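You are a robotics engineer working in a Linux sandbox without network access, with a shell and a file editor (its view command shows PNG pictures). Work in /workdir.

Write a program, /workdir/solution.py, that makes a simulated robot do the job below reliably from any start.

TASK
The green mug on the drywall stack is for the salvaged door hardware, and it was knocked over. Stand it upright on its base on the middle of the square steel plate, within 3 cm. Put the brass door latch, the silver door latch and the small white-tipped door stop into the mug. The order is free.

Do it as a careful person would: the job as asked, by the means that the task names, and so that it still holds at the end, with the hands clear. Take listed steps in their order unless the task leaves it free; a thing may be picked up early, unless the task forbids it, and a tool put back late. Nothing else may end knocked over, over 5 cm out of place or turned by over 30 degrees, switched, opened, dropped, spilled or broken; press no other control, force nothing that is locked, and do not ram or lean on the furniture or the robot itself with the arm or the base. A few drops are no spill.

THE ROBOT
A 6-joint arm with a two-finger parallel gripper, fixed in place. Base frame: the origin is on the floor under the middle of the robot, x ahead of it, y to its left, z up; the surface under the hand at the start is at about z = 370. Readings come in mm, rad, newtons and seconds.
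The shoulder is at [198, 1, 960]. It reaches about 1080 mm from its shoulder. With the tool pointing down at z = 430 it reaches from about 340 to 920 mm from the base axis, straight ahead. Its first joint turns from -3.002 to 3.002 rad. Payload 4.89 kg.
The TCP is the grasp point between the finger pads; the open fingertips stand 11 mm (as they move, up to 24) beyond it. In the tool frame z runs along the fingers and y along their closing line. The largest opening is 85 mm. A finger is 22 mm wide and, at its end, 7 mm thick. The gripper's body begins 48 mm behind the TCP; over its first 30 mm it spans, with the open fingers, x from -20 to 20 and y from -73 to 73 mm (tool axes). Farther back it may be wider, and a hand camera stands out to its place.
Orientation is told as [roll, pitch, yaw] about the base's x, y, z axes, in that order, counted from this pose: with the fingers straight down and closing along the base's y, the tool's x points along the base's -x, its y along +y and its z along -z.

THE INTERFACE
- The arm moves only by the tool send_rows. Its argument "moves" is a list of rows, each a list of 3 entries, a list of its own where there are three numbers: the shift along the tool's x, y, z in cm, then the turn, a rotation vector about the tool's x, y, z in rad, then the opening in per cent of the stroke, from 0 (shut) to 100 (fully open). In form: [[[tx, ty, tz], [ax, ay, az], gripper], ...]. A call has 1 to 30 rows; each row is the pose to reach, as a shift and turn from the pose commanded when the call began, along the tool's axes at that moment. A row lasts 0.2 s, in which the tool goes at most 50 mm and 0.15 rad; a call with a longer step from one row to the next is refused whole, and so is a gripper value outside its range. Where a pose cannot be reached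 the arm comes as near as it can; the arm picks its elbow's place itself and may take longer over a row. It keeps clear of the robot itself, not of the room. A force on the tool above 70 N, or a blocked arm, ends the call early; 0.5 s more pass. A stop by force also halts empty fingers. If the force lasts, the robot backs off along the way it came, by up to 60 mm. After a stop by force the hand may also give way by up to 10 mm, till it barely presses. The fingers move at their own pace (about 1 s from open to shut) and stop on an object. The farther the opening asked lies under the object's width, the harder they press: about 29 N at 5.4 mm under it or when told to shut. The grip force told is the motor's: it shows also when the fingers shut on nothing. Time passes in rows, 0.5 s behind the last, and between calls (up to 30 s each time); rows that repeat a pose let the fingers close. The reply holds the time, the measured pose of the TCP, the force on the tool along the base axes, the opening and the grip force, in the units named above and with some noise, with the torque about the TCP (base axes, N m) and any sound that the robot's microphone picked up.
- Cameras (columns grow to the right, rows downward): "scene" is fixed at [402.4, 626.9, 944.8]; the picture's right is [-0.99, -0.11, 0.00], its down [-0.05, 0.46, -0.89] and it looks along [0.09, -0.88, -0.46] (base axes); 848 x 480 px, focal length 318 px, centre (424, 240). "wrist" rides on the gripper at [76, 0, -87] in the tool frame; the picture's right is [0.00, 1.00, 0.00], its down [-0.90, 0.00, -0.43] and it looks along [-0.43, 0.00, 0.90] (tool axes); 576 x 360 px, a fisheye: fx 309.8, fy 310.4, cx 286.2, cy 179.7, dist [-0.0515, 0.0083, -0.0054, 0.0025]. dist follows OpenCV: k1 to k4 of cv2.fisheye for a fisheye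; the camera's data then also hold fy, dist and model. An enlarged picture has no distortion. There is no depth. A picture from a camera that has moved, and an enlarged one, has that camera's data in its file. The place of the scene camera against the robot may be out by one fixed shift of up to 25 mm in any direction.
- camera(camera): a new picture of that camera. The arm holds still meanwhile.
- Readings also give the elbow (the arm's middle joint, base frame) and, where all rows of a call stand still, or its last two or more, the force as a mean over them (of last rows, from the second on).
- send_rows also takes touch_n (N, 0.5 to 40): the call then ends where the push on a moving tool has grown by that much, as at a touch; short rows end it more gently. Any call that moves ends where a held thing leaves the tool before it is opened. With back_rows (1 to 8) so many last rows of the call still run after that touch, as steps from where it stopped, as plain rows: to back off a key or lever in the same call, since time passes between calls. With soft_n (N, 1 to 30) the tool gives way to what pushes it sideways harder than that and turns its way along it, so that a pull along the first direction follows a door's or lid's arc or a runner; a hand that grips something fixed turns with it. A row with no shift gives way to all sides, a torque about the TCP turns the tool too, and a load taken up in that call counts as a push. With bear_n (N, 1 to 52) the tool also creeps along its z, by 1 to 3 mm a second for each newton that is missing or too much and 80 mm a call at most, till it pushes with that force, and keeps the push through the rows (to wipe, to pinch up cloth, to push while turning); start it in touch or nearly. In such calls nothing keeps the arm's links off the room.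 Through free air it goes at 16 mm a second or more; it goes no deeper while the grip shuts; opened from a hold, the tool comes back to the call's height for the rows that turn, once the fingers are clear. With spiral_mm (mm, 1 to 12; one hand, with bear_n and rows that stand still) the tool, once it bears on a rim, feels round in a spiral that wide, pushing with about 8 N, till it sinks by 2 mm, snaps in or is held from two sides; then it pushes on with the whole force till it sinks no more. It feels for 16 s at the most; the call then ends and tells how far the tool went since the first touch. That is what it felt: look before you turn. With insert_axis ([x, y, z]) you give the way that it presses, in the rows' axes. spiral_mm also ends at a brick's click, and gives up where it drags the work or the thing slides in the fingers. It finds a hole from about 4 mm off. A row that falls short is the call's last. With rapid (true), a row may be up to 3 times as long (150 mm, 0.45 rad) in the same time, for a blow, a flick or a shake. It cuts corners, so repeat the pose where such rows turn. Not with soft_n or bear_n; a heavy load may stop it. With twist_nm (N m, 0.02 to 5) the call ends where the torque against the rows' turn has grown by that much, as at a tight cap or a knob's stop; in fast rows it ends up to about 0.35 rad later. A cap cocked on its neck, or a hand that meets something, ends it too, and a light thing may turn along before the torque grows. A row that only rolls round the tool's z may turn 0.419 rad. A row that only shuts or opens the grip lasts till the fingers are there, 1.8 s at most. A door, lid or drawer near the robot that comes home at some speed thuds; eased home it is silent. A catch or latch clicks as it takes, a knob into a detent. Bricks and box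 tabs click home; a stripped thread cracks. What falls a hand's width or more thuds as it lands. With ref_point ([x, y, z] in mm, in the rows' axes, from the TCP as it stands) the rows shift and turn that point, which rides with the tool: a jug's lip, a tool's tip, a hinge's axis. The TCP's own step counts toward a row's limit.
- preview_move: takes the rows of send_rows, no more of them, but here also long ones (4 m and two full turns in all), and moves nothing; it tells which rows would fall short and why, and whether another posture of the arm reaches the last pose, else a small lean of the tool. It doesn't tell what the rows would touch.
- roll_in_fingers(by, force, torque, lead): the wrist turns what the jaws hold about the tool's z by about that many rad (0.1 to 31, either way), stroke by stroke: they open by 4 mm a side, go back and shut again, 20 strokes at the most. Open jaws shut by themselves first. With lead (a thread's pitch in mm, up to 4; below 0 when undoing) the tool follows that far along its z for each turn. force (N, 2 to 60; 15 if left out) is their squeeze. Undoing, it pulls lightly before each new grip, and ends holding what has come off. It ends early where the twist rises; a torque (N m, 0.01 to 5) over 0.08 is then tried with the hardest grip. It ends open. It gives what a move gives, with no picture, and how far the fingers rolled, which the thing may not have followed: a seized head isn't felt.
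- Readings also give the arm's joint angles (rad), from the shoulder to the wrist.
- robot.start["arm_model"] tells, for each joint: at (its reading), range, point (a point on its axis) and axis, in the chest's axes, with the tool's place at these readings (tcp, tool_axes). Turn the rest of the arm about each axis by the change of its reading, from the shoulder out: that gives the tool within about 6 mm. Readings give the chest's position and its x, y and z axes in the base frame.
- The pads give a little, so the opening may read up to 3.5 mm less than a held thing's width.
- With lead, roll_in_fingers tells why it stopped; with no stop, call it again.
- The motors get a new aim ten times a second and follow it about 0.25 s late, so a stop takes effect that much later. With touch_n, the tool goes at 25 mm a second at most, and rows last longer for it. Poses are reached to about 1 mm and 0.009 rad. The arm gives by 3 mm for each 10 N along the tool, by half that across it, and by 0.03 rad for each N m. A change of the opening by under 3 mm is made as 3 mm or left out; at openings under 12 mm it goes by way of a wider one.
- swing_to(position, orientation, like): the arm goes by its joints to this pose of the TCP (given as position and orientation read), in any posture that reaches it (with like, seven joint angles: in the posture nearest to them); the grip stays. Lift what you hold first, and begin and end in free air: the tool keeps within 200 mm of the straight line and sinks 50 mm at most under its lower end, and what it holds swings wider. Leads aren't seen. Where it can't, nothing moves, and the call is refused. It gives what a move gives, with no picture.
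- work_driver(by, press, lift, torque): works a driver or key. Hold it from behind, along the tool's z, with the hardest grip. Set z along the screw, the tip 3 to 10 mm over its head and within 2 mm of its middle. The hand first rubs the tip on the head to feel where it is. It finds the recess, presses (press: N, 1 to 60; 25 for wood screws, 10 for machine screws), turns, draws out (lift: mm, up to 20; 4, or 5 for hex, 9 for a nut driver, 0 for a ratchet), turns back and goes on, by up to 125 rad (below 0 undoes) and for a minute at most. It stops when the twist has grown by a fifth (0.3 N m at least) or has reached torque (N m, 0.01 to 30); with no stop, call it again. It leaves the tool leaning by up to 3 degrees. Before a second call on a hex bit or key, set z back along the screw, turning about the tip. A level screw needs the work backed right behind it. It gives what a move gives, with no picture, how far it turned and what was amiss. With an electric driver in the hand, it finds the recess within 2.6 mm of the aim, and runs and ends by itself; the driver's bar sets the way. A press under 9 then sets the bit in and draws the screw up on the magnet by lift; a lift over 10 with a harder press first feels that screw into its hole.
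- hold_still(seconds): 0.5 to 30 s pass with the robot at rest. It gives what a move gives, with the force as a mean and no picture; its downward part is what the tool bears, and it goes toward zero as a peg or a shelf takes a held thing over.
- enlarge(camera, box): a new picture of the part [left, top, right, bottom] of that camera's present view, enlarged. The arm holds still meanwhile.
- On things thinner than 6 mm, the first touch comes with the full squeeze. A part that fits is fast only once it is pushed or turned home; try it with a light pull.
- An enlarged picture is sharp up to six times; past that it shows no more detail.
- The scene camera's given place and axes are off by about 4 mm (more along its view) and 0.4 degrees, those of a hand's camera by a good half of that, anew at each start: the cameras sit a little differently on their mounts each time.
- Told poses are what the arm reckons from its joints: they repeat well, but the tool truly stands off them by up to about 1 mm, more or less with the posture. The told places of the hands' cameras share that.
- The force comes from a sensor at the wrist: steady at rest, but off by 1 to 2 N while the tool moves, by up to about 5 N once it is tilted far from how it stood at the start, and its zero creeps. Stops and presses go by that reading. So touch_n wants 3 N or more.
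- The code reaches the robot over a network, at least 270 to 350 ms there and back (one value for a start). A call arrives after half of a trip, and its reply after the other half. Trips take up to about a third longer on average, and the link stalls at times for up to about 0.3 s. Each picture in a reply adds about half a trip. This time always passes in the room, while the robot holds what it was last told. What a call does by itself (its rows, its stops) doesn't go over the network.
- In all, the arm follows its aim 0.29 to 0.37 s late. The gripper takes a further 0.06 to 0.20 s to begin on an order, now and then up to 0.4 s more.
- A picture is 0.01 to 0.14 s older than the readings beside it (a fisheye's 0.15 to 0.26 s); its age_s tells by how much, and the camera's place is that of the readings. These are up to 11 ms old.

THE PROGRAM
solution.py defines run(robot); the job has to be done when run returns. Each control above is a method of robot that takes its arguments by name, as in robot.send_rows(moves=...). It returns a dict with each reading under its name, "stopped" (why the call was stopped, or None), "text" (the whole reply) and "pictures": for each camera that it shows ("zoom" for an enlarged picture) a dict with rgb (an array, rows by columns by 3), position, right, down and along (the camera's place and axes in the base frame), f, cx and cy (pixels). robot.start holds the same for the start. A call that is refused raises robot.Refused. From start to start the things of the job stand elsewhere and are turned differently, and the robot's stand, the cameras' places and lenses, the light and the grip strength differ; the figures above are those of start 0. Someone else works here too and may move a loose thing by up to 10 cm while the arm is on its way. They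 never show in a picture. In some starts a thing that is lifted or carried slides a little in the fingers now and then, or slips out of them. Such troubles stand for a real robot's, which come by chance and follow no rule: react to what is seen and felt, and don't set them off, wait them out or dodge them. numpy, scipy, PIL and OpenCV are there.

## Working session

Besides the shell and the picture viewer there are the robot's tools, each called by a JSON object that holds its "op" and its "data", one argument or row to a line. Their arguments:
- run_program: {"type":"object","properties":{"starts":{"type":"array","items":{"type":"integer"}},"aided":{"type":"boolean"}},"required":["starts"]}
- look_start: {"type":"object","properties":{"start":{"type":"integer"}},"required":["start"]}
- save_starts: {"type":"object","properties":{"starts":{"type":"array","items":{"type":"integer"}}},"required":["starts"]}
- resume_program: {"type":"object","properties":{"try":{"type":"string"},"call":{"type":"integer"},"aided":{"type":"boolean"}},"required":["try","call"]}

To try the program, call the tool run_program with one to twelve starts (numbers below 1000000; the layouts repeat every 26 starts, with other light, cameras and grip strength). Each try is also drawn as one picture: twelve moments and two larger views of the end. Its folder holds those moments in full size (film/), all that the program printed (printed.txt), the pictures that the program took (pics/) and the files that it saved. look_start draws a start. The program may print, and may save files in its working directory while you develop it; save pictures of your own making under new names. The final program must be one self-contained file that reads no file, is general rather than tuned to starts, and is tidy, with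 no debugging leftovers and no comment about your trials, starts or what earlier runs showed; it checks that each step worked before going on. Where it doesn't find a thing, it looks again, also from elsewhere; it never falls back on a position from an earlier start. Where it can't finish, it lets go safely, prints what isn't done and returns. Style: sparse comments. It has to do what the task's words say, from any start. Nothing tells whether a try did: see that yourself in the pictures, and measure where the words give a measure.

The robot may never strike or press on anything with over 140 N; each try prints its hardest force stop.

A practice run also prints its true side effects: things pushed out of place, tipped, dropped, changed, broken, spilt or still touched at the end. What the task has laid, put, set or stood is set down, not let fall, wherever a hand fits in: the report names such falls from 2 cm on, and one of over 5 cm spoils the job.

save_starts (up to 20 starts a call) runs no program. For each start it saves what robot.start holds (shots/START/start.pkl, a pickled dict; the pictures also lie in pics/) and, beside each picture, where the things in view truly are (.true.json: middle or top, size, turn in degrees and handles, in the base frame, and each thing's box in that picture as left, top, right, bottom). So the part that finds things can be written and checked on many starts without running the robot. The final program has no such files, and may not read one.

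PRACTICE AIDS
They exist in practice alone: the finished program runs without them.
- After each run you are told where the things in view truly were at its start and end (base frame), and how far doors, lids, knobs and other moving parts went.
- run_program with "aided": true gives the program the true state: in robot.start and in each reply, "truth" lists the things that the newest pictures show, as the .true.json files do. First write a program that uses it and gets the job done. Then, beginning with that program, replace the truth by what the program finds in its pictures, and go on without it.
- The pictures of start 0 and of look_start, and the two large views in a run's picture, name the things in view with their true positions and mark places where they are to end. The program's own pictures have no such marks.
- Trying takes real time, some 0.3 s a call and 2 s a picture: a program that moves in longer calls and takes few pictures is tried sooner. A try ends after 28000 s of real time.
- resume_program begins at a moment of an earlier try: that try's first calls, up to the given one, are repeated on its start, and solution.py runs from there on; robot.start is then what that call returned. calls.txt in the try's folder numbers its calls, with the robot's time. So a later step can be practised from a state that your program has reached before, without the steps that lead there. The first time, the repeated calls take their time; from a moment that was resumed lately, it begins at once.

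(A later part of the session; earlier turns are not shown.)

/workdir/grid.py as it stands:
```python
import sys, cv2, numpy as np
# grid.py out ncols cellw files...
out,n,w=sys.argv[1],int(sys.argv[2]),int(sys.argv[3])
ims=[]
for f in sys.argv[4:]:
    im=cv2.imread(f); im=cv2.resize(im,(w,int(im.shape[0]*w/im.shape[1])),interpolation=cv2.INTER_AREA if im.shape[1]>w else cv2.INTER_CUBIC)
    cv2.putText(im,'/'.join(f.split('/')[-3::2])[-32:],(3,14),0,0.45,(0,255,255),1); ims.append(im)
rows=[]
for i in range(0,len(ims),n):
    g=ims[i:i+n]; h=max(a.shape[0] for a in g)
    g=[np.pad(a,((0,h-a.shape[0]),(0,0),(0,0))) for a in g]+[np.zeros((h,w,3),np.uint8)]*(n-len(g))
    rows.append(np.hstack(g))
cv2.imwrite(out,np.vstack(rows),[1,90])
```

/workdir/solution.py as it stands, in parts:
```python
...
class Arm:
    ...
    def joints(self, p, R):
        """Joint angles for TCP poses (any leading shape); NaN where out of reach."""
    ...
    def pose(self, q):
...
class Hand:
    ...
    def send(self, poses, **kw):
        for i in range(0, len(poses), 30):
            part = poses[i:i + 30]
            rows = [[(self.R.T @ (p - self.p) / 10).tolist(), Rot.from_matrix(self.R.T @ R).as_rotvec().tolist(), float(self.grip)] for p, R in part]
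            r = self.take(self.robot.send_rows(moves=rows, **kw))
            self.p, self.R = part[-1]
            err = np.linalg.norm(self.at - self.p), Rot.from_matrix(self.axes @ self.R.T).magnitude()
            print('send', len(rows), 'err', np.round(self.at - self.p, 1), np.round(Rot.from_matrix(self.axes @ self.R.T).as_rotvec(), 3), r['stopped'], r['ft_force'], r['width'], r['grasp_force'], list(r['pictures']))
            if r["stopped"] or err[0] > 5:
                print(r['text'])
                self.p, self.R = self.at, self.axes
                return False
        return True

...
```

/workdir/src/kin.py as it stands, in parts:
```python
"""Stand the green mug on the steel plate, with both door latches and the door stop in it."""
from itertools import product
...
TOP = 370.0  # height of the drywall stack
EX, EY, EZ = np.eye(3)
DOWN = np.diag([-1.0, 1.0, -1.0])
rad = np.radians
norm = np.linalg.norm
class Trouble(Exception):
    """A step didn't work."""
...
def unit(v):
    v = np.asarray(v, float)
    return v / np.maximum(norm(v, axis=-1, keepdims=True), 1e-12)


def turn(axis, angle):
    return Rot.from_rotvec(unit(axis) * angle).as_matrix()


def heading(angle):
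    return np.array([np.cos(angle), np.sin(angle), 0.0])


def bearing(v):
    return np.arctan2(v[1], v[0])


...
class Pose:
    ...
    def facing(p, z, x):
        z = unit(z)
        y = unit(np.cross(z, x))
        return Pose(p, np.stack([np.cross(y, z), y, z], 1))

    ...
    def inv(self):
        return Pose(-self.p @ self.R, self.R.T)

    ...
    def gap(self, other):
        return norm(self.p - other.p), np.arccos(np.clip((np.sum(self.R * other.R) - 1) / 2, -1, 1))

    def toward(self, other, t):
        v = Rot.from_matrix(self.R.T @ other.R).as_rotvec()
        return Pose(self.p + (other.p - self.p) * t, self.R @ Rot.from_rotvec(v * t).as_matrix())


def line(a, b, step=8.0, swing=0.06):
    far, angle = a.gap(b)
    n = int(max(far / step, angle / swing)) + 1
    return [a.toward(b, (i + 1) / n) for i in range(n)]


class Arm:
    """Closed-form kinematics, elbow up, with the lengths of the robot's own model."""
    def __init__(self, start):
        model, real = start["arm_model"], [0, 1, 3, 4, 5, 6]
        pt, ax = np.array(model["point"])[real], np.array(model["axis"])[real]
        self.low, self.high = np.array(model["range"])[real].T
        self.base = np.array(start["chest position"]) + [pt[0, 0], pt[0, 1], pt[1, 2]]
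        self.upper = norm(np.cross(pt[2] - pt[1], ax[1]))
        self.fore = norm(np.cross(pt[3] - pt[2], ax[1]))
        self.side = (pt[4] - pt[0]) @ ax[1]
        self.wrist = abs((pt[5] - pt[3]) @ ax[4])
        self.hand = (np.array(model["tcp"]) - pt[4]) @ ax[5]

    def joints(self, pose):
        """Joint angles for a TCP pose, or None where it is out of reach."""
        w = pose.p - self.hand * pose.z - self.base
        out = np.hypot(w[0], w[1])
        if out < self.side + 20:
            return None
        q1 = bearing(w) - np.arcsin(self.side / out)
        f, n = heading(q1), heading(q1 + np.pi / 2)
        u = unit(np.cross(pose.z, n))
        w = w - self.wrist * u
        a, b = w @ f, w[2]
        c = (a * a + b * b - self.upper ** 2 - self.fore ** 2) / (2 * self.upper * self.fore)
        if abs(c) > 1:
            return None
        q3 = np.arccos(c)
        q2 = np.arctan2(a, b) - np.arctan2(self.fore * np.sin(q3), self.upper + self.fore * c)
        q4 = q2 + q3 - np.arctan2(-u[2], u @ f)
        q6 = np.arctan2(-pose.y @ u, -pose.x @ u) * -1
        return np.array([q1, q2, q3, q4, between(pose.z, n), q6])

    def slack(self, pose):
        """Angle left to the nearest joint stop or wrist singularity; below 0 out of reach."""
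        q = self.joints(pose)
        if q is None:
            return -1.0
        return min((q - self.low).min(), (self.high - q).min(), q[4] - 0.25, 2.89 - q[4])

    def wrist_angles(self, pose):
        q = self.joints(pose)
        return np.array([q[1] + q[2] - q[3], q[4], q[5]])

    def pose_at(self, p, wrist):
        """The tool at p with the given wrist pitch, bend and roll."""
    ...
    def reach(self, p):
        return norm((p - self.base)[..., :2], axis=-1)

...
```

```bash
cd /workdir && sed -i 's/q6 = np.arctan2(-pose.y @ u, -pose.x @ u) \* -1/q6 = np.arctan2(pose.y @ u, -pose.x @ u)/' src/kin.py && cat > src/shapes.py <<'E'


# ---------------------------------------------------------------- shapes

def span(a, b, step):
    return np.linspace(a, b, int(np.ceil(abs(b - a) / step)) + 1)


def circle(r, z, n):
    a = np.arange(n) * 2 * np.pi / n
    return np.stack([r * np.cos(a), r * np.sin(a), np.full(n, z)], 1)


class Box:
    def __init__(self, x, y, z):
        self.lo, self.hi = np.sort(np.array([x, y, z], float)).T

    def distance(self, pts):
        d = np.maximum(self.lo - pts, pts - self.hi)
        return norm(np.maximum(d, 0), axis=-1) + np.minimum(d.max(-1), 0)

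    def skin(self, step):
        pts = np.array(list(product(*(span(a, b, step) for a, b in zip(self.lo, self.hi)))))
        return pts[self.distance(pts) > -1e-6]

    def edges(self, eye, step):
        """Points, directions and weights of the edges that face the eye."""
        ends = np.array([self.lo, self.hi])
        for k, s, t in product(range(3), (0, 1), (0, 1)):
            i, j = (k + 1) % 3, (k + 2) % 3
            lit = int((eye[i] > ends[s, i]) == s) + int((eye[j] > ends[t, j]) == t)
            if lit and self.hi[k] - self.lo[k] > 4:
                along = span(self.lo[k] + 1.5, self.hi[k] - 1.5, step)
                pts = np.zeros((len(along), 3))
                pts[:, k], pts[:, i], pts[:, j] = along, ends[s, i], ends[t, j]
                yield pts, np.tile(np.eye(3)[k], (len(pts), 1)), 1.0 if lit == 1 else 0.4


class Rod:
    """A round part along z, with radius r0 at z0 and r1 at z1; hollow inside `bore`."""

    def __init__(self, z0, z1, r0, r1=None, bore=0.0):
        self.z0, self.z1, self.r0, self.r1, self.bore = z0, z1, r0, r1 or r0, bore

    def radius(self, z):
        return np.interp(z, [self.z0, self.z1], [self.r0, self.r1])

    def distance(self, pts):
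        z = pts[..., 2]
        a = np.hypot(pts[..., 0], pts[..., 1]) - self.radius(z)
        if self.bore:
            a = np.maximum(a, self.bore - self.r1 - a)
        b = np.maximum(self.z0 - z, z - self.z1)
        return np.hypot(np.maximum(a, 0), np.maximum(b, 0)) + np.minimum(np.maximum(a, b), 0)

    def skin(self, step):
        n = max(8, int(6.3 * self.r0 / step))
        return np.vstack([circle(self.radius(z), z, n) for z in span(self.z0, self.z1, step)])

    def edges(self, eye, step):
        z = span(self.z0 + 1.5, self.z1 - 1.5, step)
        spread = np.arccos(min(1.0, self.r0 / max(np.hypot(eye[0], eye[1]), 1e-6)))
        for side in (-1, 1) if spread > 0.5 else ():
            pts = np.outer(self.radius(z), heading(bearing(eye) + side * spread)) + np.outer(z, EZ)
            yield pts, np.tile(EZ, (len(z), 1)), 1.0
        for r, z, cap_lit in ((self.r0, self.z0, eye[2] < self.z0), (self.r1, self.z1, eye[2] > self.z1)):
            pts = circle(r, z, max(12, int(6.3 * r / step)))
            side_lit = pts[:, :2] @ eye[:2] > r * r
            for part, weight in ((side_lit != cap_lit, 1.0), (side_lit & cap_lit, 0.4)):
                yield pts[part], np.cross(EZ, pts[part]) / r, weight


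class Wire:
    """A bent round bar through the given points."""

    def __init__(self, points, r):
        points = np.array(points, float)
        self.beads = np.vstack([np.linspace(a, b, int(norm(b - a) / 5) + 2) for a, b in zip(points, points[1:])])
        self.r = r

    def distance(self, pts):
        return norm(pts[..., None, :] - self.beads, axis=-1).min(-1) - self.r

    def skin(self, step):
        return (self.beads[::2, None] + self.r * np.vstack([np.eye(3), -np.eye(3)])).reshape(-1, 3)


class Shape:
    def __init__(self, *parts):
        self.parts = parts
        self.skin = np.vstack([part.skin(8.0) for part in parts])
        self.size = norm(self.skin, axis=1).max()

    def distance(self, pts):
        return np.min([part.distance(pts) for part in self.parts], axis=0)


# Each shape has its middle at the origin and its long axis along z.
RIM, FLOOR, BORE = 47.5, -41.0, 35.0
MUG = Shape(Rod(-RIM, RIM, 37.5, 39.0, bore=BORE), Rod(-RIM, FLOOR, 37.5),
            Wire([(40, 0, 26), (53, 0, 30), (66, 0, 23), (72, 0, 6), (66, 0, -13), (53, 0, -27), (40, 0, -32)], 5.5))
FACE = 26.5
LATCH = Shape(Rod(-37, 24, 10.8), Box((-12.5, 12.5), (-28, 28), (24, FACE)), Box((-7, 7), (-7, 7), (FACE, 37)))
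STOP = Shape(Rod(-27, -20, 13, 11), Rod(-20, 15, 4.5), Rod(15, 27, 7))
PLATE = Shape(Box((-50, 50), (-50, 50), (-1.5, 1.5)))


class Thing:
    def __init__(self, name, shape):
        self.name, self.shape = name, shape
        self.pose = None

    def upright(self):
        return self.pose.z[2] > 0.97


OPEN = 85.0


def tip(width):
    """How far the fingertips stand beyond the TCP at this opening."""
    return np.sqrt(57.5 ** 2 - (width / 2 - 5.7) ** 2) - 33.0


def fingers(width):
    h, t = width / 2, tip(width)
    return [Box((-x, x), (s * (h + a), s * (h + b)), (t - c, t - d))
            for s in (-1, 1)
            for x, a, b, c, d in ((11, 0, 7.5, 37.5, 0), (9, 7.5, 13.5, 39, 7), (13.5, 0, 20, 57, 39), (13.5, 20, 32, 57, 43))]


HAND_BODY = np.vstack([part.skin(14.0) for part in (
    Box((-18, 18), (-22, 22), (-62, -49)), Box((-19, 19), (-43, 43), (-104, -62)), Rod(-230, -100, 43),
    Box((60, 104), (-17, 17), (-122, -80)), Box((-59, -40), (-18, 18), (-126, -80)))])
HANDS = {}


def hand_points(width):
    """Points on the outside of the hand, in the tool frame."""
    width = round(width)
    if width not in HANDS:
        h, t = width / 2, tip(width)
        links = [np.linspace((x, s * a, b), (x, s * c, d), 6) + r * way
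                 for s in (-1, 1)
                 for half, r, a, b, c, d in ((19.5, 6, 13, -77, h + 7.5, t - 48), (9, 8, 56 + h / 7, -66 - h / 2, h + 25, t - 53))
                 for x in (-half, half) for way in (EY, -EY, EZ)]
        HANDS[width] = np.vstack([part.skin(6.0) for part in fingers(width)] + links + [HAND_BODY])
    return HANDS[width]
E
cat > src/hand.py <<'E'


# ---------------------------------------------------------------- the hand

class Hand:
    """Moves the tool along paths that keep clear of what is known of the room."""

    def __init__(self, robot, room):
        self.robot, self.room, self.arm = robot, room, Arm(robot.start)
        self.asked = OPEN
        self.held = self.hold = None
        self.read(robot.start)

    def read(self, reply):
        self.at = Pose(reply["position"], Rot.from_euler("xyz", reply["orientation"]).as_matrix() @ DOWN)
        self.width, self.force = reply["width"], np.array(reply["ft_force"])
        return reply

    def clearance(self, pose, width=None, load=None, skip=()):
        """Least distance of hand, load and arm from the room; below 0 where the pose is out of reach."""
        if self.arm.slack(pose) < 0.03:
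            return -100.0
        if load is None and self.held:
            load = self.held, self.hold
        pts = hand_points(min(self.width, OPEN) if width is None else width)
        if load:
            pts, skip = np.vstack([pts, load[1](load[0].shape.skin)]), (*skip, load[0])
        return min(self.room.distance(pose(pts), skip), self.room.distance(self.arm.links(pose), skip) - 55)

    def follow(self, poses, **options):
        """Sends the poses as rows. Returns False where a touch that was asked for ended them."""
        for i in range(0, len(poses), 30):
            here, grip = self.at.inv(), min(100.0, self.asked / OPEN * 100)
            steps = [here @ pose for pose in poses[i:i + 30]]
            rows = [[(s.p / 10).tolist(), Rot.from_matrix(s.R).as_rotvec().tolist(), grip] for s in steps]
            reply = self.read(self.robot.send_rows(moves=rows, **options))
            log("rows", len(rows), options, (self.at.p - poses[min(i + 29, len(poses) - 1)].p).round(1), reply["stopped"], self.force, self.width)
            if self.held and self.width < 3:
                lost, self.held = self.held, None
                lost.pose = None
                raise Trouble(f"the {lost.name} slipped out of the fingers")
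            if reply["stopped"]:
                if "touch_n" in options:
                    return False
                raise Trouble(f"the arm was stopped: {reply['stopped']}")
        return True

    def pace(self, path, step, swing):
        """Spaces rows along a path, easing in and out."""
        path = [self.at] + path
        cost = np.cumsum([0] + [max(np.divide(a.gap(b), (step, swing))) + 1e-9 for a, b in zip(path, path[1:])])
        n = int(cost[-1] + 2)
        speed = np.minimum(1, np.minimum(np.arange(1, n + 1), np.arange(n, 0, -1)) * 0.4)
        marks = np.interp(np.cumsum(speed) / speed.sum() * cost[-1], cost, np.arange(len(path)))
        legs = np.minimum(marks.astype(int), len(path) - 2)
        return [path[i].toward(path[i + 1], m - i) for i, m in zip(legs, marks)]

    def move(self, goal, step=15.0):
        self.follow(self.pace([goal], step, 0.1))

    def feel(self, goal, newtons, step=2.0):
        """Goes slowly to the goal. Returns True if something was touched on the way."""
        return not self.follow(line(self.at, goal, step, 0.02), touch_n=newtons)

    def route(self, start, goal, margin=18.0, **what):
        """The lowest clear way up, across and down from start to goal, or None."""
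        if min(self.arm.slack(start), self.arm.slack(goal)) < 0:
            return None
        a, b = self.arm.wrist_angles(start), self.arm.wrist_angles(goal)
        ends = [min(margin, self.clearance(end, **what) - 1.5) for end in (start, goal)]
        n = int(max(norm(goal.p - start.p) / 20, np.abs(b - a).sum() / 0.15)) + 2
        t = np.linspace(0, 1, n + 1)[:, None]
        straight = start.p + (goal.p - start.p) * t
        radius = self.arm.reach(start.p) + (self.arm.reach(goal.p) - self.arm.reach(start.p)) * t
        outward = unit((straight - self.arm.base) * [1, 1, 0])
        around = (self.arm.base + radius * outward) * [1, 1, 0] + straight * EZ
        inward = straight - 100 * np.sin(np.pi * t) * outward
        low = min(start.p[2], goal.p[2])
        for height, track in product(low + np.array([0, 15, 30, 50, 75, 100, 140, 190, 260]), (straight, around, inward)):
            across = [self.arm.pose_at(np.array([x, y, max(z, height)]), a + (b - a) * s) for (x, y, z), s in zip(track, t)]
            path = line(start, across[0], 15) + across[1:] + line(across[-1], goal, 15)
            need = lambda pose: min(margin, *(room + 0.3 * norm(pose.p - end.p) for room, end in zip(ends, (start, goal))))
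            if all(self.clearance(pose, **what) >= need(pose) for pose in path[::5] + path):
                return path
        return None

    def travel(self, goal):
        path = self.route(self.at, goal)
        if path is None:
            raise Trouble("found no clear way")
        self.follow(self.pace(path, *((25.0, 0.1) if self.held else (40.0, 0.125))))

    def jaws(self, width):
        self.asked = width
        self.follow([self.at])

    def take(self, thing, width):
        """Shuts the fingers and checks that they stand at the thing's width."""
        self.jaws(0.0)
        if not width - 5 < self.width < width + 3:
            raise Trouble(f"missed the {thing.name}")
        hold = self.at.inv() @ thing.pose
        self.held, self.hold = thing, hold

    def let_go(self, width):
        thing, self.held = self.held, None
        thing.pose = self.at @ self.hold
        self.jaws(width)
E
cat > src/x_room.py <<'E'


def log(*a):
    print(*a)


class Room:
    def __init__(self):
        self.things = []

    def distance(self, pts, skip=()):
        d = min(pts[:, 2].min() - TOP, np.hypot(pts[:, 0], pts[:, 1]).min() - 170)
        for thing in self.things:
            if thing.pose is not None and thing not in skip:
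                near = pts[norm(pts - thing.pose.p, axis=1) < thing.shape.size + 80]
                if len(near):
                    d = min(d, thing.shape.distance(thing.pose.inv()(near)).min())
        return d
E
cat > src/e3.py <<'E'


def pointing(p, way, tilt, side):
    return Pose.facing(p, np.sin(tilt) * way - np.cos(tilt) * EZ, side * (np.cos(tilt) * way + np.sin(tilt) * EZ))


def settle(pose, width, gap=3.0):
    low = pose(hand_points(width))[:, 2].min()
    return pose + EZ * max(0, TOP + gap - low)


class Exp:
    def __init__(self, robot):
        np.set_printoptions(precision=2, suppress=True, linewidth=150)
        self.robot = robot
        self.room = Room()
        self.h = Hand(robot, self.room)
        self.mug, self.stop, self.plate = Thing('mug', MUG), Thing('stop', STOP), Thing('plate', PLATE)
        self.latches = []
        for t in robot.start['truth']:
            c, yaw = np.array(t['centre']), rad(t['yaw'])
            if t['name'] == 'mug':
                x = unit(np.array(t['handles'][0]) - c); x = heading(yaw) * np.cos(0.48) - EZ * np.sin(0.48)
                self.mug.pose = Pose.facing(c - 19 * x, heading(yaw + np.pi / 2), x)
                box = Thing('box', Shape(Box((-55, 55), (-35, 35), (-42, 42))))
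                box.pose = Pose(self.mug.pose.p - self.mug.pose.z * 92 - heading(yaw) * 12, turn(EZ, yaw))
            if t['name'] == 'door stop': self.stop.pose = Pose(c)
            if t['name'].startswith('square'): self.plate.pose = Pose(c, turn(EZ, yaw))
            if t['name'] == 'door latch':
                l = Thing('latch', LATCH); l.pose = Pose.facing(c, heading(yaw) + 0.02 * EZ, EZ); self.latches.append(l)
        self.room.things = [self.mug, self.stop, self.plate, box] + self.latches

    def weigh(self):
        r = self.robot.hold_still(seconds=1.0)
        print('force', r['ft_force'], r['moment'], r['grasp_force'])

    def truth(self):
        r = self.robot.camera(camera='wrist')
        for t in r['truth']: print('   ', t['name'], t['centre'], t['yaw'], t['tilt'])

    def pick(self, thing, grasps, opening, width, back=50):
        h = self.h
        for g in grasps:
            pre = g + -back * g.z
            if h.clearance(g, opening, skip=[thing]) > 2 and h.clearance(pre, opening) > 5 and h.arm.slack(g) > 0.1: break
        else: raise Trouble('no grasp')
        print('grasp', thing.name, g.p, g.z, g.x, h.clearance(g, opening))
        h.asked = opening
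        h.travel(pre); self.truth()
        h.move(g + -20 * g.z); h.feel(g, 6, 3); self.weigh()
        h.take(thing, width); self.weigh()
        h.move(h.at + 25 * EZ); self.weigh(); self.truth()

    def put(self, targets, opening, back=50):
        h = self.h
        for t in targets:
            g = t @ h.hold.inv()
            if h.clearance(g + 4 * EZ) > 2 and h.arm.slack(g) > 0.1 and h.route(h.at, g + 20 * EZ): break
        else: raise Trouble('no place')
        h.travel(g + 20 * EZ); h.move(g + 6 * EZ); h.feel(g + -5 * EZ, 4, 1.2)
        print('down at', h.at.p - g.p)
        h.let_go(opening); h.move(h.at + -back * h.at.z); self.truth()

    def peek(self):
        h = self.h
        c = self.mug.pose.p
        az = h.arm.outward(c)
        h.travel(pointing(c + 150 * EZ + 22 * heading(az), heading(az), -0.445, -1))
        self.robot.enlarge(camera='wrist', box=[186, 60, 386, 260]); self.truth()

    def insert(self, target, opening, over=1.0):
        h = self.h
        thing = h.held
        g = target @ h.hold.inv()
        up = self.mug.pose.p[2] + RIM + 20 - target(thing.shape.skin)[:, 2].min()
        stop = 0
        while min(MUG.distance(self.mug.pose.inv()((g + stop * EZ)(hand_points(w)))).min() for w in (opening, h.width)) < 1.5: stop += 1
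        print('insert', thing.name, 'short by', stop, 'clear', h.clearance(g + stop * EZ, skip=[self.mug]), h.arm.slack(g))
        h.travel(g + up * EZ); self.truth()
        t = h.feel(g + (stop if stop else -over) * EZ, 4, 2.5)
        print('touched', t, 'down at', h.at.p - g.p); self.truth()
        h.let_go(opening); thing.pose = None
        h.move(h.at + 12 * unit(EZ - h.at.z), 6); h.move(h.at + 50 * EZ)
        self.peek()


def run(robot):
    E = Exp(robot); h = E.h; mug = E.mug
    d = -mug.pose.z
    E.pick(mug, [pointing(mug.pose.p - d * 22.5 + 3 * EZ, d, rad(45), s) for s in (-1, 1)], 85, 78)
    spot = np.array([620, 260, TOP + RIM])
    E.put([Pose(spot, turn(EZ, rad(a))) for a in (0, 30, -30, 60, -60, 90, -90, 120, 150, 180)], 85)
    e = heading(h.arm.outward(spot) + np.pi / 2)
    floor = mug.pose.p + FLOOR * EZ
    s = E.stop
    E.pick(s, [pointing(s.pose.p + EZ * (27 - 10 + tip(14)), -e, 0, k) for k in (1, -1)], 36, 14)
    E.insert(Pose(floor + 27 * EZ + 17 * e, s.pose.R), 22)
    a, b = E.latches
    spot2 = np.array([560, 90, TOP + 12])
    E.pick(a, [settle(pointing(a.pose.p + EZ * 10, unit(a.pose.z * [1, 1, 0]), 0, k), 22) for k in (1, -1)], 44, 22)
    E.put([Pose.facing(spot2, e + 0.02 * EZ, EZ)], 40)
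    t = rad(55)
    g = pointing(a.pose.p - 24 * e, e, t, 1); g = settle(g + g.z * (8 - tip(22)), 22)
    E.pick(a, [g], 44, 22)
    lean = rad(12)
    ax = -(np.cos(lean) * EZ - np.sin(lean) * e)
    E.insert(Pose.facing(floor + 2 * e - 37 * ax + 1.5 * EZ, ax, -e), 30)
    way = -unit(b.pose.z * [1, 1, 0]); t = rad(20)
    gs = []
    for k in (1, -1):
        g = settle(pointing(b.pose.p - EZ * 10, way, t, k), 14)
        pts = b.pose.inv()(g(hand_points(14)[:150]))
        gs.append(g + way * (pts[pts[:, 0] < 13, 2].min() - FACE))
    E.pick(b, gs, 32, 14)
    f = heading(bearing(e) - rad(70))
    ax = unit(61 * EZ - 19 * f)
    targets = [Pose.facing(floor + 19 * f + 37 * ax + 16 * EZ, ax, k * w) for w in (f, e, np.cross(EZ, e)) for k in (1, -1)]
    targets = [t for t in targets if h.clearance(t @ h.hold.inv() + 100 * EZ) > 10 and h.clearance(t @ h.hold.inv(), skip=[mug]) > 10]
    E.insert(targets[0], 24)
    w = heading(h.arm.outward(E.plate.pose.p))
    E.pick(mug, [pointing(mug.pose.p + 28 * EZ, heading(bearing(mug.pose.x) + rad(a)), rad(40), -1) for a in (0, 20, -20, 40, -40)], 85, 78)
    hz = unit(h.at.z * [1, 1, 0])
    E.put([Pose(E.plate.pose.p + 49 * EZ, turn(EZ, bearing(w) + rad(a) - bearing(hz)) @ mug.pose.R) for a in (0, -5, 5, -10, 10)], 85)
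    robot.camera(camera='scene')
E
cat src/kin.py src/shapes.py src/hand.py src/x_room.py src/e3.py > solution.py
cat > mock.py <<'E'
"""kinematic stand-in for the robot, to shake out code errors"""
import pickle, json, sys, numpy as np, time
from scipy.spatial.transform import Rotation as Rot
import solution as S
class Robot:
    class Refused(Exception): pass
    def __init__(s,n):
        s.start=pickle.load(open(f'shots/{n}/start.pkl','rb'))
        s.start['truth']=json.load(open(f'shots/{n}/pics/000_scene.true.json'))['things']
        s.P=S.Pose(s.start['position'],S.DOWN); s.w=85.; s.widths=[78,14,22,22,14,78]; s.shut=False
    def rep(s): return dict(position=s.P.p,orientation=Rot.from_matrix(s.P.R@S.DOWN.T).as_euler('xyz'),width=s.w,ft_force=[0,0,0],moment=[0,0,0],grasp_force=0,stopped=None,truth=[])
    def send_rows(s,moves,**k):
        last=s.P
        for t,a,g in moves:
            P=s.P@S.Pose(np.array(t)*10,Rot.from_rotvec(a).as_matrix()); d=last.gap(P); assert d[0]<=50 and d[1]<=0.15,d; last=P
        s.P=P
        if g>0: s.w=g*.85; s.shut=False
        elif not s.shut: s.w=s.widths.pop(0); s.shut=True
        return s.rep()
    def hold_still(s,**k): return s.rep()
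    camera=enlarge=hold_still
t=time.time(); S.run(Robot(int(sys.argv[1]))); print('time',time.time()-t)
E
python3 mock.py 24 | grep -v '^rows\|^force'
```

```text
grasp mug [774.93 -66.06 412.77] [ 0.71 -0.02 -0.71] [-0.71  0.02 -0.71] 3.7290904551292314Traceback (most recent call last):
  File "/workdir/mock.py", line 22, in <module>
    t=time.time(); S.run(Robot(int(sys.argv[1]))); print('time',time.time()-t)
                   ~~~~~^^^^^^^^^^^^^^^^^^^^^^^^^
  File "/workdir/solution.py", line 526, in run
    E.put([Pose(spot, turn(EZ, rad(a))) for a in (0, 30, -30, 60, -60, 90, -90, 120, 150, 180)], 85)
    ~~~~~^^^^^^^^^^^^^^^^^^^^^^^^^^^^^^^^^^^^^^^^^^^^^^^^^^^^^^^^^^^^^^^^^^^^^^^^^^^^^^^^^^^^^^^^^^^
  File "/workdir/solution.py", line 493, in put
    else: raise Trouble('no place')
          ^^^^^^^^^^^^^^^^^^^^^^^^^
solution.Trouble: no place
```

```bash
cd /workdir && sed -i 's/^            if h.clearance(g + 4 \* EZ) > 2 and/            print("try", g.z, h.clearance(g + 4 * EZ), h.arm.slack(g))\n&/' src/e3.py && cat src/kin.py src/shapes.py src/hand.py src/x_room.py src/e3.py > solution.py; python3 mock.py 24 2>&1| grep -v '^rows\|^force'; grep -n "" solution.py | sed -n '1,3p;520,524p'
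```

```text
grasp mug [774.93 -66.06 412.77] [ 0.71 -0.02 -0.71] [-0.71  0.02 -0.71] 3.7290904551292314
try [ 0.33  0.63 -0.71] 4.0 0.3902486622353116
try [-0.03  0.71 -0.71] 4.0 0.5112801746015574
try [ 0.6   0.38 -0.71] 4.0 0.2738558909245459
try [-0.38  0.6  -0.71] 4.0 0.5381082493465605
try [ 0.71  0.03 -0.71] 4.0 0.08408283345799417
try [-0.63  0.33 -0.71] 4.0 0.4710300347505827
try [ 0.63 -0.33 -0.71] 4.0 0.36348247997013505
try [-0.71 -0.03 -0.71] 4.0 0.38886679151409287
try [-0.6  -0.38 -0.71] 4.0 0.36687310132910333
try [-0.33 -0.63 -0.71] 4.0 0.4225098585847802
Traceback (most recent call last):
  File "/workdir/mock.py", line 22, in <module>
    t=time.time(); S.run(Robot(int(sys.argv[1]))); print('time',time.time()-t)
                   ~~~~~^^^^^^^^^^^^^^^^^^^^^^^^^
  File "/workdir/solution.py", line 527, in run
    E.put([Pose(spot, turn(EZ, rad(a))) for a in (0, 30, -30, 60, -60, 90, -90, 120, 150, 180)], 85)
    ~~~~~^^^^^^^^^^^^^^^^^^^^^^^^^^^^^^^^^^^^^^^^^^^^^^^^^^^^^^^^^^^^^^^^^^^^^^^^^^^^^^^^^^^^^^^^^^^
  File "/workdir/solution.py", line 494, in put
    else: raise Trouble('no place')
          ^^^^^^^^^^^^^^^^^^^^^^^^^
solution.Trouble: no place
1:"""Stand the green mug on the steel plate, with both door latches and the door stop in it."""
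2:from itertools import product
3:
520:
521:
522:def run(robot):
523:    E = Exp(robot); h = E.h; mug = E.mug
524:    d = -mug.pose.z
```

```bash
cd /workdir && python3 - <<'E'
import re
s=open('src/hand.py').read()
a=s.index("            path = line(start, across[0], 15)")
b=s.index("        return None\n\n    def travel")
s=s[:a]+'''            rise, sink = line(start, across[0], 15), line(across[-1], goal, 15)
            checks = [(pose, min(margin, ends[0] + 4 * i, ends[1] + 4 * (n - i))) for i, pose in enumerate(across)]
            checks += [(pose, ends[0]) for pose in rise] + [(pose, ends[1]) for pose in sink]
            if all(self.clearance(pose, **what) >= need for pose, need in checks[2::5] + checks):
                return rise + across[1:] + sink
'''+s[b:]
open('src/hand.py','w').write(s)
E
sed -i '/print("try"/d' src/e3.py; cat src/kin.py src/shapes.py src/hand.py src/x_room.py src/e3.py > solution.py; python3 mock.py 24 2>&1| grep -v '^rows\|^force'
```

```text
grasp mug [774.93 -66.06 412.77] [ 0.71 -0.02 -0.71] [-0.71  0.02 -0.71] 3.7290904551292314
down at [ 0.  0. -5.]
grasp stop [ 610.   -198.    438.49] [ 0. -0. -1.] [ 0.42 -0.91  0.  ] 10.999999999999954
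insert stop short by 45 clear 46.5 0.6293307026524126
touched False down at [ 0.  0. 45.]
grasp latch [532.    95.   397.26] [ 0. -0. -1.] [ 0.05 -1.    0.  ] 5.113944994544454
down at [ 0.  0. -5.]
grasp latch [575.7   56.15 395.92] [-0.34  0.74 -0.57] [-0.24  0.52  0.82] 4.212509036612971
insert latch short by 41 clear 42.544618164275676 0.5289308323058088
touched False down at [ 0.  0. 41.]
grasp latch [ 617.21 -111.58  399.77] [-0.34  0.01 -0.94] [-0.94  0.03  0.34] 0.32115887713985103
insert latch short by 0 clear 14.288256482325835 0.19114091659369414
touched False down at [ 0.  0. -1.]
grasp mug [620.  260.  440.5] [ 0.64 -0.   -0.77] [-0.77  0.   -0.64] 3.537758760981923
Traceback (most recent call last):
  File "/workdir/mock.py", line 22, in <module>
    t=time.time(); S.run(Robot(int(sys.argv[1]))); print('time',time.time()-t)
                   ~~~~~^^^^^^^^^^^^^^^^^^^^^^^^^
  File "/workdir/solution.py", line 558, in run
    E.put([Pose(E.plate.pose.p + 49 * EZ, turn(EZ, bearing(w) + rad(a) - bearing(hz)) @ mug.pose.R) for a in (0, -5, 5, -10, 10)], 85)
    ~~~~~^^^^^^^^^^^^^^^^^^^^^^^^^^^^^^^^^^^^^^^^^^^^^^^^^^^^^^^^^^^^^^^^^^^^^^^^^^^^^^^^^^^^^^^^^^^^^^^^^^^^^^^^^^^^^^^^^^^^^^^^^^^^^
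  File "/workdir/solution.py", line 494, in put
    else: raise Trouble('no place')
          ^^^^^^^^^^^^^^^^^^^^^^^^^
solution.Trouble: no place
```

```bash
cd /workdir && python3 - <<'E'
s=open('src/e3.py').read()
s=s.replace("h.let_go(opening); h.move(h.at + -back","thing = h.held; h.let_go(opening); thing.pose = t; h.move(h.at + -back")
s=s.replace("17 * e, s.pose.R), 22)","13 * e, s.pose.R), 20)").replace("lean = rad(12)","lean = rad(9)").replace("floor + 2 * e - 37 * ax + 1.5 * EZ, ax, -e), 30)","floor - 4 * e - 37 * ax + 1.5 * EZ, ax, -e), 27)")
s=s.replace("ax = -(np.cos(lean) * EZ - np.sin(lean) * e)","ax = -(np.cos(lean) * EZ + np.sin(lean) * e)").replace("+ 13 * e, s.pose","- 13 * e, s.pose").replace("bearing(e) - rad(70)","bearing(e) - rad(110)")
open('src/e3.py','w').write(s)
E
cat src/kin.py src/shapes.py src/hand.py src/x_room.py src/e3.py > solution.py; python3 mock.py 24 2>&1| grep -v '^rows\|^force'
```

```text
grasp mug [774.93 -66.06 412.77] [ 0.71 -0.02 -0.71] [-0.71  0.02 -0.71] 3.7290904551292314
down at [ 0.  0. -5.]
grasp stop [ 610.   -198.    438.49] [ 0. -0. -1.] [ 0.42 -0.91  0.  ] 10.999999999999954
insert stop short by 7 clear 13.5 0.6408286033442101
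touched False down at [0. 0. 7.]
grasp latch [532.    95.   397.26] [ 0. -0. -1.] [ 0.05 -1.    0.  ] 5.113944994544454
down at [ 0. -0. -5.]
grasp latch [575.7   56.15 395.92] [-0.34  0.74 -0.57] [-0.24  0.52  0.82] 4.212509036612971
insert latch short by 7 clear 13.904958744718442 0.6364132861822456
touched False down at [0. 0. 7.]
grasp latch [ 617.21 -111.58  399.77] [-0.34  0.01 -0.94] [-0.94  0.03  0.34] 0.32115887713985103
insert latch short by 7 clear 26.46621501134996 0.3264322580115806
touched False down at [0. 0. 7.]
grasp mug [620.  260.  445.5] [ 0.64  0.   -0.77] [-0.77  0.   -0.64] 3.53775876098198
Traceback (most recent call last):
  File "/workdir/mock.py", line 22, in <module>
    t=time.time(); S.run(Robot(int(sys.argv[1]))); print('time',time.time()-t)
                   ~~~~~^^^^^^^^^^^^^^^^^^^^^^^^^
  File "/workdir/solution.py", line 558, in run
    E.put([Pose(E.plate.pose.p + 49 * EZ, turn(EZ, bearing(w) + rad(a) - bearing(hz)) @ mug.pose.R) for a in (0, -5, 5, -10, 10)], 85)
    ~~~~~^^^^^^^^^^^^^^^^^^^^^^^^^^^^^^^^^^^^^^^^^^^^^^^^^^^^^^^^^^^^^^^^^^^^^^^^^^^^^^^^^^^^^^^^^^^^^^^^^^^^^^^^^^^^^^^^^^^^^^^^^^^^^
  File "/workdir/solution.py", line 494, in put
    else: raise Trouble('no place')
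          ^^^^^^^^^^^^^^^^^^^^^^^^^
solution.Trouble: no place
```

```bash
cd /workdir && cat > t5.py <<'E'
from solution import *
import pickle
np.set_printoptions(precision=2,suppress=True,linewidth=150)
A=Arm(pickle.load(open('shots/24/start.pkl','rb')))
for z in (448,397):
 for tilt in (30,35,40,45,50):
  row=[]
  for a in range(-20,21,5):
    r=1000
    while A.slack(pointing([60+r,0,z],heading(rad(a)),rad(tilt),-1))<0.1: r-=1
    row.append(r)
  print(z,tilt,row)
E
python3 t5.py
```

```text
448 30 [934, 937, 939, 941, 942, 942, 942, 941, 940]
448 35 [932, 935, 937, 939, 940, 941, 941, 941, 939]
448 40 [924, 928, 931, 933, 935, 935, 936, 935, 934]
448 45 [912, 916, 919, 922, 923, 924, 925, 924, 924]
448 50 [893, 897, 901, 904, 906, 907, 907, 907, 907]
397 30 [890, 892, 894, 896, 897, 898, 899, 898, 898]
397 35 [881, 884, 886, 888, 890, 891, 892, 892, 892]
397 40 [866, 869, 872, 874, 876, 877, 878, 879, 879]
397 45 [841, 845, 848, 851, 853, 855, 857, 858, 859]
397 50 [803, 807, 811, 814, 817, 820, 822, 824, 826]
```

```bash
cd /workdir && cat > t5.py <<'E'
from solution import *
import pickle
np.set_printoptions(precision=2,suppress=True,linewidth=150)
A=Arm(pickle.load(open('shots/24/start.pkl','rb')))
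for z in (455,448,430,397):
 for tilt in (0,10,20,25,30,35,40,45):
  row=[]
  for a in range(-20,21,10):
    r=1000
    while A.slack(pointing([60+r,0,z],heading(rad(a)),rad(tilt),-1))<0.02: r-=1
    row.append(r)
  print(z,tilt,row,A.joints(pointing([60+row[2],0,z],heading(0),rad(tilt),-1)))
E
python3 t5.py
```

```text
455 0 [883, 883, 883, 883, 883] [-0.15  1.86  0.08  1.94  1.57 -0.15]
455 10 [914, 915, 916, 916, 914] [-0.15  1.88  0.09  2.15  1.54 -0.15]
455 20 [937, 940, 942, 942, 939] [-0.16  1.93  0.08  2.35  1.52 -0.15]
455 25 [944, 948, 951, 950, 948] [-0.16  1.93  0.1   2.47  1.5  -0.14]
455 30 [948, 954, 956, 956, 954] [-0.16  1.93  0.17  2.62  1.49 -0.14]
455 35 [949, 955, 958, 959, 956] [-0.16  1.93  0.22  2.76  1.48 -0.14]
455 40 [946, 953, 956, 957, 954] [-0.17  1.93  0.28  2.9   1.46 -0.13]
455 45 [939, 946, 950, 951, 949] [-0.17  1.93  0.35  3.05  1.45 -0.12]
448 0 [880, 880, 880, 880, 880] [-0.15  1.86  0.11  1.96  1.57 -0.15]
448 10 [911, 913, 913, 913, 912] [-0.15  1.88  0.11  2.17  1.54 -0.15]
448 20 [933, 937, 939, 938, 936] [-0.16  1.93  0.08  2.36  1.52 -0.15]
448 25 [941, 945, 947, 947, 945] [-0.16  1.93  0.14  2.5   1.5  -0.14]
448 30 [944, 949, 952, 952, 950] [-0.16  1.93  0.19  2.63  1.49 -0.14]
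448 35 [945, 951, 954, 954, 952] [-0.17  1.93  0.23  2.77  1.48 -0.14]
448 40 [941, 948, 951, 952, 950] [-0.17  1.93  0.3   2.92  1.46 -0.13]
448 45 [933, 940, 944, 945, 943] [-0.17  1.93  0.37  3.08  1.45 -0.12]
430 0 [874, 874, 874, 874, 874] [-0.15  1.89  0.09  1.98  1.57 -0.15]
430 10 [904, 906, 906, 906, 905] [-0.16  1.91  0.11  2.19  1.54 -0.15]
430 20 [925, 928, 930, 930, 928] [-0.16  1.93  0.13  2.41  1.52 -0.15]
430 25 [931, 935, 937, 937, 935] [-0.16  1.93  0.19  2.55  1.5  -0.15]
430 30 [933, 938, 941, 941, 939] [-0.16  1.93  0.23  2.68  1.49 -0.14]
430 35 [932, 938, 941, 942, 940] [-0.17  1.93  0.29  2.83  1.47 -0.14]
430 40 [927, 933, 937, 938, 936] [-0.17  1.93  0.35  2.98  1.46 -0.13]
430 45 [916, 923, 928, 929, 927] [-0.18  1.93  0.42  3.14  1.44 -0.13]
397 0 [860, 860, 860, 860, 860] [-0.16  1.92  0.12  2.04  1.57 -0.16]
397 10 [888, 890, 890, 890, 889] [-0.16  1.92  0.17  2.26  1.54 -0.16]
397 20 [905, 908, 910, 910, 909] [-0.16  1.93  0.24  2.51  1.52 -0.15]
397 25 [909, 913, 915, 916, 914] [-0.17  1.93  0.29  2.65  1.5  -0.15]
397 30 [909, 914, 916, 917, 916] [-0.17  1.93  0.35  2.79  1.49 -0.15]
397 35 [904, 910, 913, 914, 913] [-0.17  1.93  0.41  2.94  1.47 -0.14]
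397 40 [895, 901, 905, 907, 906] [-0.18  1.93  0.47  3.1   1.46 -0.14]
397 45 [879, 886, 891, 893, 892] [-0.19  1.93  0.55  3.26  1.44 -0.13]
```

```bash
cd /workdir; sed -i 's/slack(pose) < 0.03/slack(pose) < 0.015/' src/hand.py; sed -i 's/slack(g) > 0.1/slack(g) > 0.02/g; s/rad(40), -1) for a/rad(33), -1) for a/' src/e3.py; cat src/kin.py src/shapes.py src/hand.py src/x_room.py src/e3.py > solution.py; python3 mock.py 24 2>&1| grep -v '^rows\|^force' | tail -3
```

```text
grasp mug [620.  260.  445.5] [ 0.54  0.   -0.84] [-0.84  0.   -0.54] 3.512879826907991
down at [ 0.  0. -5.]
time 1.183908462524414
```

{"op": "run_program", "data": {
  "starts": [24],
  "aided": true
}}

```text
start 24: the program crashed; ended at 5 s after 2 calls; force stops 0; side effects: none; picture: runs/006_start24/film.png
truly, at the start (base frame, mm): mug middle [798.0, -50.0, 401.0], turned 88.0 degrees; square steel cover middle [990.0, 168.0, 371.0], turned 13.0 degrees; door stop middle [610.0, -198.0, 397.0], turned -9.0 degrees; door latch middle [532.0, 95.0, 382.0], turned -87.0 degrees; door latch middle [572.0, -110.0, 382.0], turned -2.0 degrees
truly, at the end (base frame, mm): mug middle [798.0, -50.0, 401.0], turned 88.0 degrees; square steel cover middle [990.0, 168.0, 371.0], turned 13.0 degrees; door stop middle [610.0, -198.0, 397.0], turned -9.0 degrees; door latch middle [572.0, -110.0, 382.0], turned -2.0 degrees; drywall screw box middle [900.0, -88.0, 412.0], turned 90.0 degrees; bit case lid middle [1110.0, -230.0, 399.0], turned to -0.0 degrees (shut 0.0, open 120.0); bit case middle [1110.0, -230.0, 382.0], turned 78.0 degrees
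truly, parts that move: bit case lid turns from 0 (shut) to 120 (open) degrees: -0 at the start, -0 to -0 on the way, -0 at the end
grasp mug [774.93 -66.06 412.77] [ 0.71 -0.02 -0.71] [-0.71  0.02 -0.71] 3.7290904551292314
rows 16 {} [-0.4  0.   0.3] None [ 1.6 -1.1  1.7] 85.3
    mug [798.0, -50.0, 401.0] 88.0 89
    square steel cover [990.0, 168.0, 371.0] 13.0 0
    door stop [610.0, -198.0, 397.0] -9.0 0
    door latch [532.0, 95.0, 382.0] -87.0 1
    door latch [572.0, -110.0, 382.0] -2.0 1
    drywall screw box [900.0, -88.0, 412.0] 90.0 0
Traceback (most recent call last):
  File "solution.py", line 525, in run
    E.pick(mug, [pointing(mug.pose.p - d * 22.5 + 3 * EZ, d, rad(45), s) for s in (-1, 1)], 85, 78)
    ~~~~~~^^^^^^^^^^^^^^^^^^^^^^^^^^^^^^^^^^^^^^^^^^^^^^^^^^^^^^^^^^^^^^^^^^^^^^^^^^^^^^^^^^^^^^^^^
  File "solution.py", line 484, in pick
    h.travel(pre); self.truth()
                   ~~~~~~~~~~^^
  File "solution.py", line 474, in truth
    for t in r['truth']: print('   ', t['name'], t['centre'], t['yaw'], t['tilt'])
                                                              ~^^^^^^^
KeyError: 'yaw'
```

```bash
cd /workdir && sed -i "s/for t in r\['truth'\]: print('   ', t\['name'\], t\['centre'\], t\['yaw'\], t\['tilt'\])/print('   ', '; '.join(f\"{t['name']} {t['centre']} y{t.get('yaw')} t{t.get('tilt')}\" for t in r['truth'] if t['name'][:4] in ('mug', 'door')))/" src/e3.py; sed -i 's/^def log(\*a):/def log(*a):\n    if a[4] is None and not a[2]: return/' src/x_room.py; cat src/kin.py src/shapes.py src/hand.py src/x_room.py src/e3.py > solution.py; python3 mock.py 24 2>&1| tail -1
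```

```text
time 1.2462546825408936
```

{"op": "run_program", "data": {
  "starts": [24],
  "aided": true
}}

```text
start 24: the program crashed; ended at 109 s after 49 calls; force stops 0; side effects: none; picture: runs/007_start24/film.png
truly, at the start (base frame, mm): mug middle [798.0, -50.0, 401.0], turned 88.0 degrees; square steel cover middle [990.0, 168.0, 371.0], turned 13.0 degrees; door stop middle [610.0, -198.0, 397.0], turned -9.0 degrees; door latch middle [532.0, 95.0, 382.0], turned -87.0 degrees; door latch middle [572.0, -110.0, 382.0], turned -2.0 degrees
truly, at the end (base frame, mm): mug middle [635.0, 262.0, 417.0], turned 9.0 degrees; square steel cover middle [990.0, 168.0, 371.0], turned 13.0 degrees; door stop middle [626.0, 247.0, 404.0], turned 4.0 degrees; door latch middle [556.0, 91.0, 382.0], turned 155.0 degrees; door latch middle [572.0, -110.0, 382.0], turned -2.0 degrees; drywall screw box middle [900.0, -88.0, 412.0], turned 90.0 degrees
truly, parts that move: bit case lid turns from 0 (shut) to 120 (open) degrees: -0 at the start, -0 to -0 on the way, -0 at the end
9.0 t0; door latch [532.0, 95.0, 382.0] y-87.0 t1; door latch [572.0, -110.0, 382.0] y-2.0 t1
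insert stop short by 7 clear 13.5 0.6413971034478676
    mug [635.0, 262.0, 417.0] y9.0 t0; door stop [625.0, 247.0, 513.0] y-9.0 t0; door latch [532.0, 95.0, 382.0] y-87.0 t1; door latch [572.0, -110.0, 382.0] y-2.0 t1
rows 30 {'touch_n': 4} [-0.3  0.1 -0.1] None [-0.2  0.2  0.6] 13.6
rows 11 {'touch_n': 4} [ 0.9 -0.3 -0.3] None [ 0.4 -0.2  0.4] 13.6
touched False down at [ 0.93 -0.31  6.7 ]
    mug [635.0, 262.0, 417.0] y9.0 t0; door stop [626.0, 247.0, 410.0] y-9.0 t0; door latch [532.0, 95.0, 382.0] y-87.0 t1; door latch [572.0, -110.0, 382.0] y-2.0 t1
    mug [635.0, 262.0, 417.0] y9.0 t0; door stop [626.0, 247.0, 404.0] y4.0 t0; door latch [532.0, 95.0, 382.0] y-87.0 t1; door latch [572.0, -110.0, 382.0] y-2.0 t1
grasp latch [532.    95.   397.26] [ 0. -0. -1.] [ 0.05 -1.    0.  ] 5.113944994544454
    mug [635.0, 262.0, 417.0] y9.0 t0; door stop [626.0, 247.0, 404.0] y4.0 t0; door latch [532.0, 95.0, 382.0] y-87.0 t1; door latch [572.0, -110.0, 382.0] y-2.0 t1
rows 7 {'touch_n': 6} [-0.9  0.1 -0.1] None [ 0.6 -0.3  0.4] 44.0
force [0.7, 0.3, 0.6] [-0.05, 0.08, 0.01] 0.1
force [0.7, -0.2, 1.1] [-0.01, 0.13, 0.01] 42.9
force [0.7, -0.2, -1.1] [0.02, 0.06, 0.02] 42.7
    mug [635.0, 262.0, 417.0] y9.0 t0; door stop [626.0, 247.0, 404.0] y4.0 t0; door latch [530.0, 95.0, 406.0] y-87.0 t1; door latch [572.0, -110.0, 382.0] y-2.0 t1
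rows 29 {} [-4.2  0.8  1.3] stopped in row 24: the held thing left the tool; the commanded pose is now the measured one [ 0.5 -0.2  0.5] 0.0
Traceback (most recent call last):
  File "solution.py", line 537, in run
    E.put([Pose.facing(spot2, e + 0.02 * EZ, EZ)], 40)
    ~~~~~^^^^^^^^^^^^^^^^^^^^^^^^^^^^^^^^^^^^^^^^^^^^^
  File "solution.py", line 496, in put
    h.travel(g + 20 * EZ); h.move(g + 6 * EZ); h.feel(g + -5 * EZ, 4, 1.2)
    ~~~~~~~~^^^^^^^^^^^^^
  File "solution.py", line 400, in travel
    self.follow(self.pace(path, *((25.0, 0.1) if self.held else (40.0, 0.125))))
    ~~~~~~~~~~~^^^^^^^^^^^^^^^^^^^^^^^^^^^^^^^^^^^^^^^^^^^^^^^^^^^^^^^^^^^^^^^^^
  File "solution.py", line 349, in follow
    raise Trouble(f"the {lost.name} slipped out of the fingers")
<run_path>.Trouble: the latch slipped out of the fingers
```

```bash
cd /workdir/runs/007_start24; cut -c1-200 printed.txt | head -32; ls pics; python3 /workdir/grid.py /workdir/pics/g.jpg 4 400 $(ls pics/*wrist.png | tail -n +2) pics/*zoom.png
```

```text
grasp mug [774.93 -66.06 412.77] [ 0.71 -0.02 -0.71] [-0.71  0.02 -0.71] 3.7290904551292314
    mug [798.0, -50.0, 401.0] y88.0 t89; door stop [610.0, -198.0, 397.0] y-9.0 t0; door latch [532.0, 95.0, 382.0] y-87.0 t1; door latch [572.0, -110.0, 382.0] y-2.0 t1
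rows 7 {'touch_n': 6} [-0.1 -0.2 -0.2] None [ 1.1 -0.4  3.4] 85.3
force [1.2, 0.0, 2.8] [0.08, 0.39, 0.11] 0.2
force [1.1, -0.6, 5.1] [0.12, 0.25, 0.14] 42.5
force [0.7, -0.4, -0.6] [0.02, 0.43, 0.07] 42.8
    mug [798.0, -51.0, 424.0] y89.0 t89; door stop [610.0, -198.0, 397.0] y-9.0 t0; door latch [532.0, 95.0, 382.0] y-87.0 t1; door latch [572.0, -110.0, 382.0] y-2.0 t1
rows 10 {'touch_n': 4} [-0.2 -0.2  9.1] stopped in row 5: the force on the tool changed by as much as was asked; the commanded pose now lies on the row's line, as far along as the tool got [ 0.9 -1.6 
down at [-0.24 -0.15  4.11]
    mug [635.0, 262.0, 417.0] y9.0 t0; door stop [610.0, -198.0, 397.0] y-9.0 t0; door latch [532.0, 95.0, 382.0] y-87.0 t1; door latch [572.0, -110.0, 382.0] y-2.0 t1
grasp stop [ 610.   -198.    438.49] [ 0. -0. -1.] [ 0.42 -0.91  0.  ] 10.999999999999954
    mug [635.0, 262.0, 417.0] y9.0 t0; door stop [610.0, -198.0, 397.0] y-9.0 t0; door latch [532.0, 95.0, 382.0] y-87.0 t1; door latch [572.0, -110.0, 382.0] y-2.0 t1
rows 7 {'touch_n': 6} [-0.4 -0.3  0.3] None [ 0.2 -0.4  0.3] 36.4
force [0.2, -0.4, 0.3] [0.05, 0.02, 0.04] 0.0
force [0.1, -0.4, 0.6] [0.04, 0.02, 0.03] 42.8
force [-0.4, -0.4, -0.5] [0.05, -0.05, 0.03] 42.3
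    mug [635.0, 262.0, 417.0] y9.0 t0; door stop [609.0, -198.0, 422.0] y-9.0 t0; door latch [532.0, 95.0, 382.0] y-87.0 t1; door latch [572.0, -110.0, 382.0] y-2.0 t1
insert stop short by 7 clear 13.5 0.6413971034478676
    mug [635.0, 262.0, 417.0] y9.0 t0; door stop [625.0, 247.0, 513.0] y-9.0 t0; door latch [532.0, 95.0, 382.0] y-87.0 t1; door latch [572.0, -110.0, 382.0] y-2.0 t1
rows 30 {'touch_n': 4} [-0.3  0.1 -0.1] None [-0.2  0.2  0.6] 13.6
rows 11 {'touch_n': 4} [ 0.9 -0.3 -0.3] None [ 0.4 -0.2  0.4] 13.6
touched False down at [ 0.93 -0.31  6.7 ]
    mug [635.0, 262.0, 417.0] y9.0 t0; door stop [626.0, 247.0, 410.0] y-9.0 t0; door latch [532.0, 95.0, 382.0] y-87.0 t1; door latch [572.0, -110.0, 382.0] y-2.0 t1
    mug [635.0, 262.0, 417.0] y9.0 t0; door stop [626.0, 247.0, 404.0] y4.0 t0; door latch [532.0, 95.0, 382.0] y-87.0 t1; door latch [572.0, -110.0, 382.0] y-2.0 t1
grasp latch [532.    95.   397.26] [ 0. -0. -1.] [ 0.05 -1.    0.  ] 5.113944994544454
    mug [635.0, 262.0, 417.0] y9.0 t0; door stop [626.0, 247.0, 404.0] y4.0 t0; door latch [532.0, 95.0, 382.0] y-87.0 t1; door latch [572.0, -110.0, 382.0] y-2.0 t1
rows 7 {'touch_n': 6} [-0.9  0.1 -0.1] None [ 0.6 -0.3  0.4] 44.0
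force [0.7, 0.3, 0.6] [-0.05, 0.08, 0.01] 0.1
force [0.7, -0.2, 1.1] [-0.01, 0.13, 0.01] 42.9
force [0.7, -0.2, -1.1] [0.02, 0.06, 0.02] 42.7
    mug [635.0, 262.0, 417.0] y9.0 t0; door stop [626.0, 247.0, 404.0] y4.0 t0; door latch [530.0, 95.0, 406.0] y-87.0 t1; door latch [572.0, -110.0, 382.0] y-2.0 t1
rows 29 {} [-4.2  0.8  1.3] stopped in row 24: the held thing left the tool; the commanded pose is now the measured one [ 0.5 -0.2  0.5] 0.0
000_scene.json
000_scene.png
000_wrist.json
000_wrist.png
002_wrist.json
002_wrist.png
013_wrist.json
013_wrist.png
021_wrist.json
021_wrist.png
025_wrist.json
025_wrist.png
035_wrist.json
035_wrist.png
038_wrist.json
038_wrist.png
042_wrist.json
042_wrist.png
049_zoom.json
049_zoom.png
050_wrist.json
050_wrist.png
052_wrist.json
052_wrist.png
063_wrist.json
063_wrist.png
```

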